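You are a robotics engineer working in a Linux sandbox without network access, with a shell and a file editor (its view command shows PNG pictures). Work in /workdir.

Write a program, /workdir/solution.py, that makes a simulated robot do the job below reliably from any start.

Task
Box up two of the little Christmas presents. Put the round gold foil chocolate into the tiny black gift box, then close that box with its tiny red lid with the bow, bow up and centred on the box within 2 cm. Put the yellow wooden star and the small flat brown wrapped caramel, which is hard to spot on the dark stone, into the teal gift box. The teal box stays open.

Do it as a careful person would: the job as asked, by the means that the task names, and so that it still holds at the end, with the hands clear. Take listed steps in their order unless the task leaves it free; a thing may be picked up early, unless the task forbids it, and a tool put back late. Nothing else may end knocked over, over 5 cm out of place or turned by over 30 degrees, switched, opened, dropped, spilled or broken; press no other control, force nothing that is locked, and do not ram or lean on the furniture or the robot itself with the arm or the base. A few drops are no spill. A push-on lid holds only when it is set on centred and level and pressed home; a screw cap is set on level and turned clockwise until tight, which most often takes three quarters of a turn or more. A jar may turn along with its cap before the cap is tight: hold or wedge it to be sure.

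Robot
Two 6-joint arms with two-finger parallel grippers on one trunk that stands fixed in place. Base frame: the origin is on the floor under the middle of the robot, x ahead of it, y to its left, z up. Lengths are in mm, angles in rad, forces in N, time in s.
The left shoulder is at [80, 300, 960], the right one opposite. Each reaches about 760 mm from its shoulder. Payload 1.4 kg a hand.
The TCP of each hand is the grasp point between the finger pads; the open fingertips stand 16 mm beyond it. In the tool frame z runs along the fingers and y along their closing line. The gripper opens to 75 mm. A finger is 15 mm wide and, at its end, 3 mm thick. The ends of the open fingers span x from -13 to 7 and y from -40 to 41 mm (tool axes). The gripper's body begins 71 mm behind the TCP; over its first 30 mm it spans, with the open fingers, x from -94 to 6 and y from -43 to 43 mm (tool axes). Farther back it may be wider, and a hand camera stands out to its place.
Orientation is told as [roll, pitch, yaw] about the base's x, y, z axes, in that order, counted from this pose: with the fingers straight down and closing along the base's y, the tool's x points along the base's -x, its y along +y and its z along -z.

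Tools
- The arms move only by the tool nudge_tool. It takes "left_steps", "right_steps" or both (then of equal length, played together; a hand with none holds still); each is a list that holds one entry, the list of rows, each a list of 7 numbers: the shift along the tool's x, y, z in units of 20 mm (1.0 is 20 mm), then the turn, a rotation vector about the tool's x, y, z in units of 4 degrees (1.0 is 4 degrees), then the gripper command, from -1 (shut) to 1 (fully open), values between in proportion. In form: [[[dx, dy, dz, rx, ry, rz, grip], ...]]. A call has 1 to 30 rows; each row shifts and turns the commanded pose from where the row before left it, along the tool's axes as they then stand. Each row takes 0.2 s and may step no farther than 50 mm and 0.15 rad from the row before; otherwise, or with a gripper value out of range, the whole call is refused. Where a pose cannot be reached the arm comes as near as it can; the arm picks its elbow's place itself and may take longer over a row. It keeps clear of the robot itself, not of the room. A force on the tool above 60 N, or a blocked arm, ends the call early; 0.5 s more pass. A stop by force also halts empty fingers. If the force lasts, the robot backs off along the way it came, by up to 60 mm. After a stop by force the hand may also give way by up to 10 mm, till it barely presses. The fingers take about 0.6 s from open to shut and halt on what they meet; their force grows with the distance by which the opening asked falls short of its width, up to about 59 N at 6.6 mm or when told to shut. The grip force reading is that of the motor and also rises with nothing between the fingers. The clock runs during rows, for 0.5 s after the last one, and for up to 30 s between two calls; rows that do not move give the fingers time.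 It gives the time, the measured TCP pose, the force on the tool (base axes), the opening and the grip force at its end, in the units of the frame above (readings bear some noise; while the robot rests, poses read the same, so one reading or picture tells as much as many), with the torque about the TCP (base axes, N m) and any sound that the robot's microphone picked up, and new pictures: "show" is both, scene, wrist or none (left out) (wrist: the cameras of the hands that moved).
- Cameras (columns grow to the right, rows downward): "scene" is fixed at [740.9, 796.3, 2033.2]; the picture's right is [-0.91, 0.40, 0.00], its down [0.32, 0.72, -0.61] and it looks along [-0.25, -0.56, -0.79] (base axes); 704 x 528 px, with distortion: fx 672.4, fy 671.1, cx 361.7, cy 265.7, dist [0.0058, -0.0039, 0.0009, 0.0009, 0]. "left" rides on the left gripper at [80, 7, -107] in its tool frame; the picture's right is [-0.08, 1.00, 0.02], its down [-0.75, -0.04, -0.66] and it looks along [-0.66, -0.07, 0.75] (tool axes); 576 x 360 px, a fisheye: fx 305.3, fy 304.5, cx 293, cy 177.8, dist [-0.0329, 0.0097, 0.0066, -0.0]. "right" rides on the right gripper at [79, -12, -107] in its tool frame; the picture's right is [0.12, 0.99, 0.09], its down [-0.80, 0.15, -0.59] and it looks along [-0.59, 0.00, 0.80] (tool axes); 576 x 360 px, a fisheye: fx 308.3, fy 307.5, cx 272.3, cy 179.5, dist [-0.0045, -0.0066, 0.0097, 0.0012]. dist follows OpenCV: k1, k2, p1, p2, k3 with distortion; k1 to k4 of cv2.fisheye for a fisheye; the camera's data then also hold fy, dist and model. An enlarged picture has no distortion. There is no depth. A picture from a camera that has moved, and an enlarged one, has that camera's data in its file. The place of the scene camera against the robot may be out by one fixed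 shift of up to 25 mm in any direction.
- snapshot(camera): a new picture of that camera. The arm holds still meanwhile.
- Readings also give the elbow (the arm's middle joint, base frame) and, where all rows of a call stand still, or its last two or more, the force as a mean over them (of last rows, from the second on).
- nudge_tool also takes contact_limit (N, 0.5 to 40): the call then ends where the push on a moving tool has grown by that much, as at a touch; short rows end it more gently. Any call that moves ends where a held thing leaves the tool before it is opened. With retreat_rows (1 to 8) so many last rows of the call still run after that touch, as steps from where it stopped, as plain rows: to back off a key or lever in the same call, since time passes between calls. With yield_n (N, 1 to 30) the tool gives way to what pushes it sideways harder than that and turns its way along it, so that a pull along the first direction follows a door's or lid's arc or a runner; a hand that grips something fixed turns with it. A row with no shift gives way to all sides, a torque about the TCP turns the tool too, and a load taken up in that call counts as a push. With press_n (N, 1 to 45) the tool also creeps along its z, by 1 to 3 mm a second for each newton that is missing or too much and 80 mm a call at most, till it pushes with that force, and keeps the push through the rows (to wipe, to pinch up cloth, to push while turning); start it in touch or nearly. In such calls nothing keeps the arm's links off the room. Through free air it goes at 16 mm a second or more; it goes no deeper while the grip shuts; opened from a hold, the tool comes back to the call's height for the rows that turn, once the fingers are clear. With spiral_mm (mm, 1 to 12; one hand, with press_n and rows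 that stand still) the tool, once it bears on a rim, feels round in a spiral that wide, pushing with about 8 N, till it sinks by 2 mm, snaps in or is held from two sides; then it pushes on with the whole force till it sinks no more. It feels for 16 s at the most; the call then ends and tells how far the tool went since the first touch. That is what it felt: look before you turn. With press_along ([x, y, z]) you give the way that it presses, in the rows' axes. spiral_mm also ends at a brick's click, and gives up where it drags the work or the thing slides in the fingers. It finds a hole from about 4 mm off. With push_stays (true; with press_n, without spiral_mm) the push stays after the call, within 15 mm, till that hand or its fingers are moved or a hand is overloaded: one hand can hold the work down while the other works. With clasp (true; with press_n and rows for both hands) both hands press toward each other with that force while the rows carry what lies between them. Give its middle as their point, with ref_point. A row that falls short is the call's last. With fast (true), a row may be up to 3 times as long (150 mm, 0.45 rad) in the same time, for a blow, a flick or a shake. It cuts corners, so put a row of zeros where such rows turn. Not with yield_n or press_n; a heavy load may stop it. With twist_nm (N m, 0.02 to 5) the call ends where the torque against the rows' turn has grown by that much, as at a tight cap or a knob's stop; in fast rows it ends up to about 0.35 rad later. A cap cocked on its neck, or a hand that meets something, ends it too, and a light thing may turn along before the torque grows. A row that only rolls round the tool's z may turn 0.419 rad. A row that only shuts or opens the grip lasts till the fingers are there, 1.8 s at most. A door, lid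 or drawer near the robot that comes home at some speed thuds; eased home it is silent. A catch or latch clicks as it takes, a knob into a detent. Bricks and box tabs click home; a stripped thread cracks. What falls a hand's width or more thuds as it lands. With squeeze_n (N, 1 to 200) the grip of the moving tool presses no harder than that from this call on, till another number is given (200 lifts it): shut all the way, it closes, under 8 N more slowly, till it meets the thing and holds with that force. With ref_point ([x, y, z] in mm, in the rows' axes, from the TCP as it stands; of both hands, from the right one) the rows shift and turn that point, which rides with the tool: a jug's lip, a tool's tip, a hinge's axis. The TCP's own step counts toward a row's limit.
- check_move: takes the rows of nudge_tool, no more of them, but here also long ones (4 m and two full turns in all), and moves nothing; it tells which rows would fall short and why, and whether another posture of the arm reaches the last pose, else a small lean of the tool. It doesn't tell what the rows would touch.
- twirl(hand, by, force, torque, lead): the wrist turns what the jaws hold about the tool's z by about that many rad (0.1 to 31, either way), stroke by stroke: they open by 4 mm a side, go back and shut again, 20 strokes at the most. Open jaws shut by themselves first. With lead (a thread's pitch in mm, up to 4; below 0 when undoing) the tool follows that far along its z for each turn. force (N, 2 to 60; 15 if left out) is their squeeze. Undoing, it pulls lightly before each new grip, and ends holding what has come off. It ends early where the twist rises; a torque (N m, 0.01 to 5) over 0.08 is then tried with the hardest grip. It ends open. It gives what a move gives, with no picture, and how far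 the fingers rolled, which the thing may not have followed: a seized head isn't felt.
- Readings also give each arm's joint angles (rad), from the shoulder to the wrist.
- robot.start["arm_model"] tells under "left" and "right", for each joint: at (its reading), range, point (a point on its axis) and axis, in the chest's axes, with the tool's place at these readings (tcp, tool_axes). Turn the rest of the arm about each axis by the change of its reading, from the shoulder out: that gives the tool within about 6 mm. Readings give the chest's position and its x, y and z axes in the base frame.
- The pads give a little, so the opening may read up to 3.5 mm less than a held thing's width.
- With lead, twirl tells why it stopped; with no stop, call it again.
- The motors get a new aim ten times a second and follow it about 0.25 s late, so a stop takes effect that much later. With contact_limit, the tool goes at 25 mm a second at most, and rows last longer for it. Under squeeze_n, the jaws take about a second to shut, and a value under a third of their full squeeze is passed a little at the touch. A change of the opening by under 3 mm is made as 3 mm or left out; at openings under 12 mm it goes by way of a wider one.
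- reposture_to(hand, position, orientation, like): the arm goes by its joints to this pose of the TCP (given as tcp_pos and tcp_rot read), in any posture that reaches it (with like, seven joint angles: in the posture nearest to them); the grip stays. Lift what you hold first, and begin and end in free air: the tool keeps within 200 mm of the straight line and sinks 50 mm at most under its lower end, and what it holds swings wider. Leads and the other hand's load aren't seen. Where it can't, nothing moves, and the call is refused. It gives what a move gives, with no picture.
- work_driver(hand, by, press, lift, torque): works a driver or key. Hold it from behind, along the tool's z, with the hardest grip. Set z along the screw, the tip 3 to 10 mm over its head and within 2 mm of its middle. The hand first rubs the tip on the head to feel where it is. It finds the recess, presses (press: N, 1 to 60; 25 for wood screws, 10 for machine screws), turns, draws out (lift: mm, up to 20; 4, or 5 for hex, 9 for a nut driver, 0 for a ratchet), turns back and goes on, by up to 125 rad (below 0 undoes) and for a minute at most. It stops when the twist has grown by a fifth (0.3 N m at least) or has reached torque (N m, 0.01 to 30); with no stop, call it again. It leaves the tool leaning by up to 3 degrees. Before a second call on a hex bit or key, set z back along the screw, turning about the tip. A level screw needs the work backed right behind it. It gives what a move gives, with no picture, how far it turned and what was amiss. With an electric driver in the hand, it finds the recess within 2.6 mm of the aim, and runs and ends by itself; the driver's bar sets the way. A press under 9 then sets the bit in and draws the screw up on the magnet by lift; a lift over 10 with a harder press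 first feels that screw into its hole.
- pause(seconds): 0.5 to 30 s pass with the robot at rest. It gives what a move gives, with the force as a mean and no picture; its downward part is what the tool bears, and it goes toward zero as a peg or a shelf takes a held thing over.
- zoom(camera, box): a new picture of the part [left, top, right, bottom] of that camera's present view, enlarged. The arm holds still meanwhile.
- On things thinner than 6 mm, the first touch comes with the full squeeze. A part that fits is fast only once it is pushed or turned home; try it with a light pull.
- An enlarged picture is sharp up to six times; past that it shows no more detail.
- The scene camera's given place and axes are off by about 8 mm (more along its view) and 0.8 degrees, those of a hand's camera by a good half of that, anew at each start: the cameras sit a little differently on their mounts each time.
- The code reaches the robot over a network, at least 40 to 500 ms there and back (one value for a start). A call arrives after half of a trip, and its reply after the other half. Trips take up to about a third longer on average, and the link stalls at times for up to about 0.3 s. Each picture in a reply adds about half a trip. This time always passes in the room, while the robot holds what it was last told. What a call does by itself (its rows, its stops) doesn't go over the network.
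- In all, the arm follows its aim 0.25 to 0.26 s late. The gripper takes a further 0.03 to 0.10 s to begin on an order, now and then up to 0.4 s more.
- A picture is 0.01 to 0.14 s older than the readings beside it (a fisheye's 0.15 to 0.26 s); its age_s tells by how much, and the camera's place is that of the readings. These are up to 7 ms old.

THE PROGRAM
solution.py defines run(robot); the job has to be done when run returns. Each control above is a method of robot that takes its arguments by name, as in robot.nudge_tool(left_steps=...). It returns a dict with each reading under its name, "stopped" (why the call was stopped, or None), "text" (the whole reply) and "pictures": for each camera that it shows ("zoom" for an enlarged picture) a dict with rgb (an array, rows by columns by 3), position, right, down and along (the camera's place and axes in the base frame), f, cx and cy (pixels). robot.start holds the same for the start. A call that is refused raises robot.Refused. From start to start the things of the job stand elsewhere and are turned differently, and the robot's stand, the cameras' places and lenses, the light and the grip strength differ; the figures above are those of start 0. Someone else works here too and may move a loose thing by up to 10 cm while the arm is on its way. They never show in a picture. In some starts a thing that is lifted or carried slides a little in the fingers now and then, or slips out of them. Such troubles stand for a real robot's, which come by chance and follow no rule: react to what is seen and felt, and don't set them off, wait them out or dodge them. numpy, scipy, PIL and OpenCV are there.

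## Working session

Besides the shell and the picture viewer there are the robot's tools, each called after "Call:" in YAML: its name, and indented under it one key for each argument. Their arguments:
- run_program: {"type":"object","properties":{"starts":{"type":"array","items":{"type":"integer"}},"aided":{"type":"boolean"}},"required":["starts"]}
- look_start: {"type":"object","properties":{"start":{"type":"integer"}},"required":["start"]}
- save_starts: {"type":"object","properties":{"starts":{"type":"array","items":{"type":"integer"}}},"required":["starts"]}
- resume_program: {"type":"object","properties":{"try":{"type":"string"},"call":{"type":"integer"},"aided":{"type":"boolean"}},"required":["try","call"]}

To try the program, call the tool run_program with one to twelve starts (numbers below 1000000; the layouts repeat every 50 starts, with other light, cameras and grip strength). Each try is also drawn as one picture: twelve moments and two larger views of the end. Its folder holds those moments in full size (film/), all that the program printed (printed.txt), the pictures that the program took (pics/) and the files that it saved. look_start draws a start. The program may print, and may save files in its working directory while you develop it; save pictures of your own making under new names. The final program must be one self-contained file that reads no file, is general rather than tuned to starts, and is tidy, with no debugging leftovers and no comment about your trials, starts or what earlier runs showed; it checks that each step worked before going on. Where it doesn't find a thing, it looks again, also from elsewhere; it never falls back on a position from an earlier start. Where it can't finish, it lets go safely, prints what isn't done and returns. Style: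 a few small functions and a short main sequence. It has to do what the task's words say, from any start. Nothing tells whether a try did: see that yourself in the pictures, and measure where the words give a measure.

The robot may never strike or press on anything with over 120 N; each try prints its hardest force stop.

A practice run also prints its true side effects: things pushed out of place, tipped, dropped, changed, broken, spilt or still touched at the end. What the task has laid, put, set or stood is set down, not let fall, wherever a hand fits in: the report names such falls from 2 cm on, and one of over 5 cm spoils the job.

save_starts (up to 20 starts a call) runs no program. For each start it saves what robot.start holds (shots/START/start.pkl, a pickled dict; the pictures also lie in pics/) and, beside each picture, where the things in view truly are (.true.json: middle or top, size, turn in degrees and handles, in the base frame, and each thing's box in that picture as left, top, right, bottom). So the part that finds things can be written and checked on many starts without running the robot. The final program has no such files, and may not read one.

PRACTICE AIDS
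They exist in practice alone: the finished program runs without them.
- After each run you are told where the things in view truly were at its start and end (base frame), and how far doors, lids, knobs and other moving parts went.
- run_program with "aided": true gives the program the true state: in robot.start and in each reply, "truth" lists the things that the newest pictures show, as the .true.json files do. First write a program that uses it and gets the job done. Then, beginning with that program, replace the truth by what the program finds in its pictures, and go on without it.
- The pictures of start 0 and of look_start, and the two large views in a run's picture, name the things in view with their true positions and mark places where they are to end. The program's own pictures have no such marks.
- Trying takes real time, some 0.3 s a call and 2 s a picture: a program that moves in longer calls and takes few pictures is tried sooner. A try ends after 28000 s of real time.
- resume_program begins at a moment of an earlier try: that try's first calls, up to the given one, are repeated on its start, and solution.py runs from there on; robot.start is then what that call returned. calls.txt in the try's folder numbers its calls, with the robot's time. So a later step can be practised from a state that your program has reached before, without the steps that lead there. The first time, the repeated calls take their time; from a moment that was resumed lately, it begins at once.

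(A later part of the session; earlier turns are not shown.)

```bash
cd /workdir; cat solution.py; cat /tmp/exp.py; cat dev/build.sh; wc dev/parts/*
```

```text
STEPS=[(42.3,5),(39,5)]
def run(robot):
    for o,sq in STEPS:
        r=robot.nudge_tool(right_steps=[[[0]*6+[2*o/75-1]]*3],squeeze_n=sq)
        print(o,sq,r['right_finger_gap'],r['right_grip_force'],r['time_s'],r['stopped'])
def run(robot):
    for o,sq in STEPS:
        r=robot.nudge_tool(right_steps=[[[0]*6+[2*o/75-1]]*3],squeeze_n=sq)
        print(o,sq,r['right_finger_gap'],r['right_grip_force'],r['time_s'],r['stopped'])
#!/bin/sh
# usage: dev/build.sh [trace]
cd /workdir; cat dev/parts/p*.py > solution.py; [ -n "$1" ] && cat dev/trace.py >> solution.py; python3 -m py_compile solution.py; rm -rf __pycache__
   48   461  3084 dev/parts/p0_head.py
   80   412  3261 dev/parts/p1_geom.py
  118   870  5991 dev/parts/p2_shapes.py
  178  1101  9586 dev/parts/p3_vision.py
  206  1388 11859 dev/parts/p4_counter.py
  152   860  8116 dev/parts/p5_hand.py
  149  1084  8582 dev/parts/p6_plan.py
  374  1982 18703 dev/parts/p7_task.py
 1305  8158 69182 total
```

```bash
cd /workdir; cat dev/parts/p0* dev/parts/p1* dev/parts/p2* dev/parts/p3*
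```

```text
"""Box up the presents: the chocolate into the black box and the lid on it, the star and the caramel into the teal box.

The scene camera finds the things by their outlines. The hands' cameras match the grain of the stone against its
picture, which tells where the soft arms truly are. A thing is moved in one grasp, or by way of a free place where
another grasp is needed, and after every move a new survey shows what is left to do.
Lengths are in mm and angles in rad; a "place" is a 4 x 4 pose, with z = 0 on the counter.
"""
from dataclasses import dataclass, replace
from functools import cached_property

import cv2
import numpy as np
from numpy.linalg import inv, norm
from scipy import ndimage
from scipy.optimize import least_squares, minimize
from scipy.spatial import ConvexHull
from scipy.spatial.transform import Rotation

SHOULDER_OUT, UPPER_ARM, FOREARM, WRIST = 20.0, 264.0, 252.2, 74.0
WRIST_TO_TCP = np.array([44.0, 0.0, 166.3])
FINGERS_DOWN = np.diag([-1, 1, -1])                       # the tool's axes where its angles read zero
JOINT_RANGE = np.array([[-1.3, -1.0, 0.15, -1.2, -1.2, -2.04], [1.3, 1.6, 2.6, 1.75, 1.2, 2.04]])
JOINT_SPARE = np.array([0.1, 0.1, 0.12, 0.04, 0.1, 0.04])
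ARM_ERRORS = np.r_[np.full(6, 0.04), np.full(3, 30.0)]    # usual offsets of the joints and of the arm's foot
FULL_GAP = 75.0
GRASP_ROOM = 15.0                                         # how much wider than a thing the fingers open
TIP_HEIGHT = 3.0                                          # least height of a hand above the counter
LEANS = np.radians([-20, -10, 0, 10, 20, 28, 35, 41, 46, 50, 52, 54])
LID_OFF = 10.0                                            # how far a lid may be off the middle of its box
MOVES = 7                                                 # for each thing, at the most
STAGING_COST = 4.0                                        # for setting a thing down on the way
FALL_COSTS = ([0, 16, 28, 43], [0, 2, 13, 40])            # for letting go that high where the hand does not fit in
DRAG_GAP, DRAG_LENGTH = 50.0, 45.0                        # for drawing a far thing nearer with one fingertip
PAD = np.array([-1.0, 0.0, 9.0])                          # the point between the pads that holds small things
PARKED = (170, 470, 100)                                  # ahead, outward and up
OUTLOOKS = [(450, 380, 0.31, 0), (470, 210, 0.38, 0), (450, 40, 0.52, 0.44)]    # ahead, outward, lean and roll
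WRIST_BOX = [108, 0, 468, 360]                            # the part of a hand camera's view that is enlarged
COUNTER_HEIGHT = 910.0                                    # a first guess, which the survey corrects
MAP_CORNER, MAP_SIZE = np.array([280.0, -660.0]), np.array([630.0, 1320.0])
GRAIN_CELL = 0.7                                          # mm for each cell of the map of the stone's grain
SLIDE, SLIDE_AND_TURN = np.eye(6)[:3], np.eye(6)[[0, 1, 5]]
MM_PER_STEP = np.repeat([1, 200], 3)                      # weighs a shift and a rotation vector alike


class Setback(Exception):
    """A step did not work, or something is not where it was."""


# ---------------------------------------------------------------- geometry

def pose(position=(0, 0, 0), axes=np.eye(3)):
    """A 4 x 4 pose, or a stack of them."""
    position, axes = np.asarray(position, float), np.asarray(axes)
    out = np.zeros(np.broadcast_shapes(position.shape[:-1], axes.shape[:-2]) + (4, 4))
    out[..., :3, :3], out[..., :3, 3], out[..., 3, 3] = axes, position, 1
    return out


def turn(axis, angle):
    """The pose turned by an angle, or by each of many, about "x", "y" or "z"."""
    angle = np.asarray(angle, float)
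    axes = Rotation.from_euler(axis, angle.reshape(-1, 1)).as_matrix()
    return pose(axes=axes.reshape(angle.shape + (3, 3)))


def upright(x, y, yaw, z=0.0):
    return pose(np.stack(np.broadcast_arrays(x, y, z), -1)) @ turn("z", yaw)


def raised(place, height):
    return pose((0, 0, height)) @ place


def shrunk(place, factor):
    return pose(place[:3, 3] / factor, place[:3, :3])


def heading(place):
    return np.arctan2(place[..., 1, 0], place[..., 0, 0])


def apart(one, other):
    return norm(one[:2, 3] - other[:2, 3])


def carry(place, points):
    """Points given in a pose's frame, or in each of many, as seen from outside."""
    return np.asarray(points, float) @ np.swapaxes(place[..., :3, :3], -1, -2) + place[..., None, :3, 3]


def shifted(place, step):
    """The pose moved by a shift and a rotation vector, both in outer axes."""
    return pose(place[:3, 3] + step[:3], Rotation.from_rotvec(step[3:]).as_matrix() @ place[:3, :3])


def step_between(start, end):
    twist = Rotation.from_matrix(end[..., :3, :3] @ np.swapaxes(start[..., :3, :3], -1, -2)).as_rotvec()
    return np.concatenate([end[..., :3, 3] - start[..., :3, 3], twist], -1)


def grid(*values):
    return np.stack(np.meshgrid(*values, indexing="ij"), -1).reshape(-1, len(values))


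def tool_pose(joints):
    """Forward kinematics, from the point of the first axis at shoulder height."""
    swing, shoulder, elbow, pitch, side, roll = np.moveaxis(joints, -1, 0)
    return (turn("z", swing) @ pose((SHOULDER_OUT, 0, 0)) @ turn("y", shoulder) @ pose((0, 0, UPPER_ARM))
            @ turn("y", elbow) @ pose((0, 0, FOREARM)) @ turn("y", pitch) @ pose((0, 0, WRIST))
            @ turn("x", -side) @ turn("z", roll) @ pose(WRIST_TO_TCP))


def joint_angles(tool, least_elbow=0.0):
    """Inverse of tool_pose for one or many poses; out of reach, the arm points toward them."""
    wrist = tool[..., :3, 3] - tool[..., :3, :3] @ WRIST_TO_TCP
    swing = np.arctan2(wrist[..., 1], wrist[..., 0])
    axes = (turn("z", -swing) @ tool)[..., :3, :3]
    slope = np.pi - np.arctan2(axes[..., 0, 2], -axes[..., 2, 2])
    out = np.hypot(wrist[..., 0], wrist[..., 1]) - SHOULDER_OUT - WRIST * np.sin(slope)
    up = wrist[..., 2] - WRIST * np.cos(slope)
    cosine = (out**2 + up**2 - UPPER_ARM**2 - FOREARM**2) / (2 * UPPER_ARM * FOREARM)
    elbow = np.arccos(np.clip(cosine, -1, np.cos(least_elbow)))
    shoulder = np.arctan2(out, up) - np.arctan2(FOREARM * np.sin(elbow), UPPER_ARM + FOREARM * np.cos(elbow))
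    side = np.arcsin(np.clip(axes[..., 1, 2], -1, 1))
    roll = np.arctan2(axes[..., 1, 0], axes[..., 1, 1])
    return np.stack([swing, shoulder, elbow, slope - shoulder - elbow, side, roll], -1)


# ---------------------------------------------------------------- shapes

@dataclass(eq=False)
class Shape:
    """A thing as convex parts, with its origin under its middle."""
    name: str
    parts: list
    tint: tuple            # weights on log red, green and blue that make it stand out from its ground
    period: float = np.pi  # the least turn that leaves it looking the same
    glossy: bool = False   # shows its tint only when seen from above
    sure: float = 0.45     # the outline score from which it counts as seen
    walls: list = None     # the solid parts of a hollow thing
    patch: "Shape" = None  # a part with a tint of its own that is easier to spot
    grips: list = ()       # x, y, heading of the hand, and the width between the pads
    slant: float = 0.0     # how far the closing line may comfortably slope
    waist: float = 8.0     # how high the fingertips may be and still hold it
    squeeze: float = 14.0
    closing: tuple = ()    # for a soft thing, the steps by which the fingers close, counted from its width
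    slack: float = 5.0     # how far they open to let go in a box

    @cached_property
    def corners(self):
        return np.vstack(self.parts)

    @cached_property
    def radius(self):
        return norm(self.corners[:, :2], axis=1).max()

    @cached_property
    def size(self):
        return np.r_[np.ptp(self.corners[:, :2], axis=0), self.corners[:, 2].max()]

    @cached_property
    def skin(self):
        return wire(self.parts, 6)

    @cached_property
    def tinted(self):
        return [self, self.patch] if self.patch else [self]

    def squashed(self, axis, width):
        """The shape pressed together to a width along an axis."""
        def press(shape):
            return shape and replace(shape, parts=[part @ matrix for part in shape.parts], patch=press(shape.patch))
        matrix = np.eye(3) - max(1 - width / np.ptp(self.corners @ axis), 0) * np.outer(axis, axis)
        return press(self)


def block(length, width, foot, top):
    return grid([-length / 2, length / 2], [-width / 2, width / 2], [foot, top])


def ring(along, across, height, count=16):
    angle = np.arange(count) * 2 * np.pi / count
    return np.c_[along * np.cos(angle), across * np.sin(angle), np.full(count, height)]


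def repeated(part, count):
    return list(carry(turn("z", np.arange(count) * 2 * np.pi / count), part))


def open_box(name, length, width, height, wall, **looks):
    ends = repeated(block(wall, width, 0, height) + ((length - wall) / 2, 0, 0), 2)
    sides = repeated(block(length, wall, 0, height) + (0, (width - wall) / 2, 0), 2)
    return Shape(name, [block(length, width, 0, height)], walls=[block(length, width, 0, 2), *ends, *sides], **looks)


def wire(parts, spacing):
    """Points along the edges of convex parts."""
    edges = [part[[face[i - 1], face[i]]] for part in parts for face in ConvexHull(part).simplices for i in range(3)]
    points = np.vstack([*parts, *(np.linspace(a, b, 2 + int(norm(a - b) / spacing)) for a, b in edges)])
    return points[np.unique(points // spacing, axis=0, return_index=True)[1]]


def placed(places, *but):
    """The parts of all the shapes at their places, but for some."""
    return [carry(place, part) for shape, place in places.items() if shape not in but for part in shape.parts]


def finger_parts(gap):
    """Both fingers in the tool frame, section by section from the tips."""
    cuts = [grid([back, 6.5], [gap / 2 + inner, gap / 2 + outer], [z]) for z, back, inner, outer in FINGER_CUTS]
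    return [np.vstack(cuts[i:i + 2]) * (1, side, 1) for i in range(len(cuts) - 1) for side in (1, -1)]


def hand_points(gap):
    """Points all over a hand in the tool frame, for one gap or for each of many."""
    return HAND + np.multiply.outer(np.asarray(gap) / 2, HAND_SPREAD)


FINGER_CUTS = [(16, -5, 0, 2.6), (-10, -30, 1.0, 9.0), (-33, -52, 2, 20), (-54, -94, 3, 30), (-75, -94, 3, 30)]
FINGER = np.vstack([np.linspace((x0, a[3], a[0]), (x1, b[3], b[0]), 9) for a, b in zip(FINGER_CUTS, FINGER_CUTS[1:4])
                    for x0, x1 in ((6.5, 6.5), (a[1], b[1]))])
HOUSING = [grid([-100, 12], [-62, 62], [-100, -62]), grid([-130, 10], [-45, 45], [-200, -125]),
           carry(pose((89, 0, -114)) @ turn("y", -0.65), block(18, 62, -17.5, 17.5))]
HAND = np.vstack([FINGER, FINGER * (1, -1, 1), wire(HOUSING, 16)])
HAND_SPREAD = np.outer(np.repeat([1, -1, 0], [len(FINGER), len(FINGER), len(HAND) - 2 * len(FINGER)]), (0, 1, 0))

STAR_POINT = [(x, y, z) for x, y in ((0, 0), (15.3, -11.1), (38, 0), (15.3, 11.1)) for z in (0, 16)]
DOME = np.vstack([ring(r, r, z) for r, z in ((9, 0), (11.5, 4), (11.5, 9), (9, 14), (4, 17.5))])
BOW = np.vstack([ring(r, 0.75 * r, z) for r, z in ((26.2, 10.3), (29.4, 12.6), (27.7, 16.4), (19, 20.4))])
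WRAPPER = np.vstack([block(90, 16, 4, 8), block(40, 26, 0, 10), block(55, 10, 0, 18)])

BLACK_BOX = open_box("black box", 48, 34, 27, 2, tint=(-4, -4, 5))
TEAL_BOX = open_box("teal box", 100.5, 100.5, 62, 4, tint=(-4, 3, 1), period=np.pi / 2, sure=0.35)
CHOCOLATE = Shape("chocolate", [DOME], (3, 5, -8), 0.1, slant=0.19, waist=8.5,
                  grips=[(0, 0, yaw, 23) for yaw in np.arange(24) * np.pi / 12])
LID = Shape("lid", [block(48.5, 35.5, 4.2, 7.5), BOW], (1, -6, 4), sure=0.4, patch=Shape("bow", [BOW], (5, -5, 0)),
            grips=[(0, 0, i * np.pi / 2, (44, 58)[i % 2]) for i in range(4)], slant=0.06, waist=9,
            squeeze=5, closing=(5, 1.5, -1.7, -5), slack=20)
STAR = Shape("star", repeated(STAR_POINT, 5), (3, 3, -5), 0.4 * np.pi, slant=0.07, waist=9, squeeze=22,
             grips=[(-back * np.cos(yaw), -back * np.sin(yaw), yaw + flip, 44)
                    for yaw in np.arange(5) * 0.4 * np.pi for flip, back in ((0, 28), (np.pi, 32))])
CARAMEL = Shape("caramel", [WRAPPER], (14, -7, -10), glossy=True, sure=0.35, slant=0.16,
                grips=[(0, 0, 0, 26), (0, 0, np.pi, 26)])
BOX_OF = {CHOCOLATE: BLACK_BOX, LID: BLACK_BOX, STAR: TEAL_BOX, CARAMEL: TEAL_BOX}


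# ---------------------------------------------------------------- pictures

@dataclass
class View:
    """A picture without distortion. Wholly black pixels count as unseen."""
    rgb: np.ndarray
    lens: np.ndarray
    place: np.ndarray

    @classmethod
    def of(cls, picture):
        lens = np.array([[picture["f"], 0, picture["cx"]], [0, picture["f"], picture["cy"]], [0, 0, 1]])
        axes = Rotation.from_matrix(np.c_[picture["right"], picture["down"], picture["along"]]).as_matrix()
        return cls(np.maximum(picture["rgb"], 1).astype(np.uint8), lens, pose(picture["position"], axes))

    def moved(self, step):
        return replace(self, place=shifted(self.place, np.asarray(step)))

    def seen_from(self, frame):
        return replace(self, place=frame @ self.place)

    def project(self, points):
        ahead = (np.asarray(points) - self.place[:3, 3]) @ self.place[:3, :3] @ self.lens.T
        return ahead[..., :2] / np.maximum(ahead[..., 2:], 1)

    def ground(self, pixels):
        rays = np.c_[pixels, np.ones(len(pixels))] @ inv(self.lens).T @ self.place[:3, :3].T
        return self.place[:3, 3] - rays * (self.place[2, 3] / rays[:, 2:])

    def at_height(self, place, z):
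        """The place at another height that lies on the same line of sight."""
        ray = self.place[:3, 3] - place[:3, 3]
        return pose(ray * (z - place[2, 3]) / ray[2]) @ place

    def sees(self, points):
        return ndimage.map_coordinates(self.rgb[..., 0], self.project(points).T[::-1], order=0) > 0

    def from_above(self, corner, size, cell):
        """The picture laid out on the counter, with x along rows and y down columns."""
        to_pixel = self.lens @ inv(self.place)[:3] @ [[cell, 0, corner[0]], [0, cell, corner[1]], [0, 0, 0], [0, 0, 1]]
        columns, rows = np.round(np.asarray(size) / cell).astype(int)
        plan = cv2.warpPerspective(self.rgb, to_pixel, (columns, rows), flags=cv2.INTER_LINEAR | cv2.WARP_INVERSE_MAP)
        plan[to_pixel[2, 0] * np.arange(columns) + to_pixel[2, 1] * np.arange(rows)[:, None] < -to_pixel[2, 2]] = 0
        return plan

    def around(self, point, radius, cell):
        """A small square view centred on a point, where a pixel spans `cell` mm."""
        ray = (point - self.place[:3, 3]) @ self.place[:3, :3]
        axes = Rotation.from_euler("YX", [np.arctan2(ray[0], ray[2]), -np.arcsin(ray[1] / norm(ray))]).as_matrix()
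        size = int(2 * radius / cell)
        lens = np.array([[norm(ray) / cell, 0, size / 2], [0, norm(ray) / cell, size / 2], [0, 0, 1]])
        fine = int(np.clip(np.ceil(self.lens[0, 0] / lens[0, 0]), 1, 4))
        shrink = np.array([[1, 0, (1 - fine) / 2], [0, 1, (1 - fine) / 2], [0, 0, fine]])
        rgb = cv2.warpPerspective(self.rgb, self.lens @ axes @ inv(lens) @ shrink, (size * fine,) * 2,
                                  flags=cv2.INTER_LINEAR | cv2.WARP_INVERSE_MAP).astype(np.float32)
        rgb[rgb == 0] = np.nan
        return View(cv2.resize(rgb, (size, size), interpolation=cv2.INTER_AREA), lens, self.place @ pose(axes=axes))

    def silhouette(self, parts, place):
        mask = np.zeros(self.rgb.shape[:2], np.uint8)
        for part in parts:
            corners = np.clip(self.project(carry(place, part)), -8000, 8000)
            cv2.fillConvexPoly(mask, cv2.convexHull(np.round(corners * 16).astype(np.int32)), 1, shift=4)
        return mask

    def without(self, parts, place=pose(), margin=9):
        """The view with something that stands in the way blacked out."""
        hidden = cv2.dilate(self.silhouette(parts, place), np.ones((margin, margin)))
        return replace(self, rgb=self.rgb * (1 - hidden[..., None]))


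def colours(view, part, place):
    """Log red and blue against green for each square millimetre of a part; NaN around it."""
    view = view.around(carry(place, part).mean(0), norm(np.ptp(part, axis=0)) / 2 + 3, 1.0)
    tone = np.log(cv2.GaussianBlur(view.rgb, (3, 3), 0) + 5)
    return np.where(view.silhouette([part], place)[..., None], tone[..., ::2] - tone[..., 1:2], np.nan)


def area_of(colour, view, part, place):
    """How many square millimetres of a part show a colour."""
    alike = norm(colours(view, part, place) - colour, axis=2) < 0.2 + 0.25 * norm(colour)
    return cv2.morphologyEx(np.uint8(alike), cv2.MORPH_OPEN, np.ones((3, 3))).sum()


def unchanged(before, after, shape, place):
    """How alike the edges on a thing run in two views of one camera (0 to 1), or None if too little of it shows."""
    def directions(view):
        view = view.around(carry(place, shape.corners).mean(0), norm(shape.size) / 2 + 5, 1.0)
        down, across = np.gradient(cv2.GaussianBlur(np.log(view.rgb + 8), (5, 5), 0.9), axis=(0, 1))
        return np.sum((across + 1j * down)**2, 2)[cv2.dilate(view.silhouette(shape.parts, place), None) > 0]
    edges = np.array([directions(before), directions(after)])
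    seen = np.isfinite(edges).all(0)
    one, other = edges[:, seen] / (abs(edges[:, seen]) + 0.003)
    return np.vdot(one, other).real / (norm(one) * norm(other)) if seen.mean() > 0.2 else None


def crinkles(view, shape, place):
    """How many times more fine detail a view shows on a thing than around it, up to about twice."""
    view = view.around(carry(place, shape.corners).mean(0), shape.radius + 20, 0.7)
    grey, inside = np.log(view.rgb.mean(2) + 6), view.silhouette(shape.parts, place)
    detail = abs(cv2.GaussianBlur(grey, (5, 5), 0.9) - cv2.GaussianBlur(grey, (9, 9), 2.2))
    outside = cv2.dilate(inside, disc(22)) > cv2.dilate(inside, disc(10))
    return min(np.nan_to_num(np.nanmedian(detail[inside > 0]) / np.nanmedian(detail[outside])), 2.2)


def sample(image, pixels):
    return cv2.remap(image, pixels.astype(np.float32), None, cv2.INTER_LINEAR, borderValue=np.nan)


class Contrast:
    """Scores how well a shape's outline parts its own tint from the ground, near one place of a view."""

    def __init__(self, view, shape, place, leeway, reach):
        self.shape, cell = shape, reach / 2
        middle = carry(place, shape.corners).mean(0)
        self.view = view.around(middle, 1.15 * norm(shape.size) / 2 + leeway + 3 * reach, cell)
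        self.tint = cv2.GaussianBlur(np.log(self.view.rgb + 5) @ np.float32(shape.tint), (5, 5), 1.1)

    def outline(self, place, count):
        silhouette = self.view.silhouette(self.shape.parts, place)
        contours, _ = cv2.findContours(silhouette, cv2.RETR_EXTERNAL, cv2.CHAIN_APPROX_NONE)
        contours = [c[:, 0] for c in contours] or [np.zeros((1, 2))]
        points = np.vstack(contours)
        along = np.vstack([np.roll(c, -3, 0) - np.roll(c, 3, 0) for c in contours])
        inward = along[:, ::-1] * (1, -1) / (norm(along, axis=1, keepdims=True) + 1e-6)
        every = max(1, len(points) // count)
        return points[::every], inward[::every]

    def score(self, place, shifts=np.zeros((1, 2)), count=1000):
        """From 0 (nothing there) toward 1, for each shift of the outline in pixels."""
        points, inward = self.outline(place, count)
        points = points + shifts[:, None]
        rise = sample(self.tint, points + 2 * inward) - sample(self.tint, points - 2 * inward)
        seen = np.isfinite(rise).sum(1)
        return np.nansum(rise / (1 + abs(rise)), 1) / np.maximum(seen, 0.6 * len(inward))


def showing(views, shape, place):
    """How clearly the views show a shape at a place."""
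    return np.mean([Contrast(view, part, place, 0, 1.5).score(place) for view in views for part in shape.tinted])


def fit(views, shape, place, ways=SLIDE_AND_TURN, reaches=(3.0, 1.2, 0.5), leash=np.inf):
    """Refine a pose along some ways, each a shift and a rotation vector. Returns it with its score."""
    ways, start = np.asarray(ways) * np.repeat([1, 2 / norm(shape.size)], 3), place[:3, 3]

    def misfit(x):
        moved = shifted(place, x @ ways)
        return (norm(moved[:3, 3] - start) / leash)**2 - np.mean([judge.score(moved) for judge in judges])
    for reach in reaches:
        judges = [Contrast(view, part, place, 3 * reach, reach) for view in views for part in shape.tinted]
        simplex = np.vstack([np.zeros(len(ways)), reach * np.eye(len(ways))])
        best = minimize(misfit, simplex[0], method="Nelder-Mead",
                        options=dict(initial_simplex=simplex, xatol=0.1 * reach, fatol=0.01))
        place = shifted(place, best.x @ ways)
    return place, showing(views, shape, place)


def search(view, shape, spots, keep=5):
    """The best places and scores for a shape standing at any of the spots (x, y), best first."""
    if not len(spots):
        return []
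    tile = 0.1 * norm(view.place[:3, 3] - np.r_[spots.mean(0), 0])
    tiles = np.floor((spots - spots.min(0)) / tile) @ (1, 1000)
    yaws = np.linspace(0, shape.period, int(np.ceil(shape.period * shape.radius / 6)), endpoint=False)
    rough = []
    for key in np.unique(tiles):
        group = np.c_[spots[tiles == key], np.full(np.sum(tiles == key), shape.size[2] / 2)]
        middle = group.mean(0)
        judge = Contrast(view, shape.patch or shape, upright(*middle[:2], 0), tile, 3.0)
        shifts = judge.view.project(group) - judge.view.project(middle)
        scores = np.array([judge.score(upright(*middle[:2], yaw), shifts, 30) for yaw in yaws])
        yaw, spot = np.unravel_index(scores.argmax(), scores.shape)
        rough.append((upright(*group[spot, :2], yaws[yaw]), scores.max()))
    rough.sort(key=lambda found: -found[1])
    return sorted((fit([view], shape, place) for place, _ in rough[:keep]), key=lambda found: -found[1])
```

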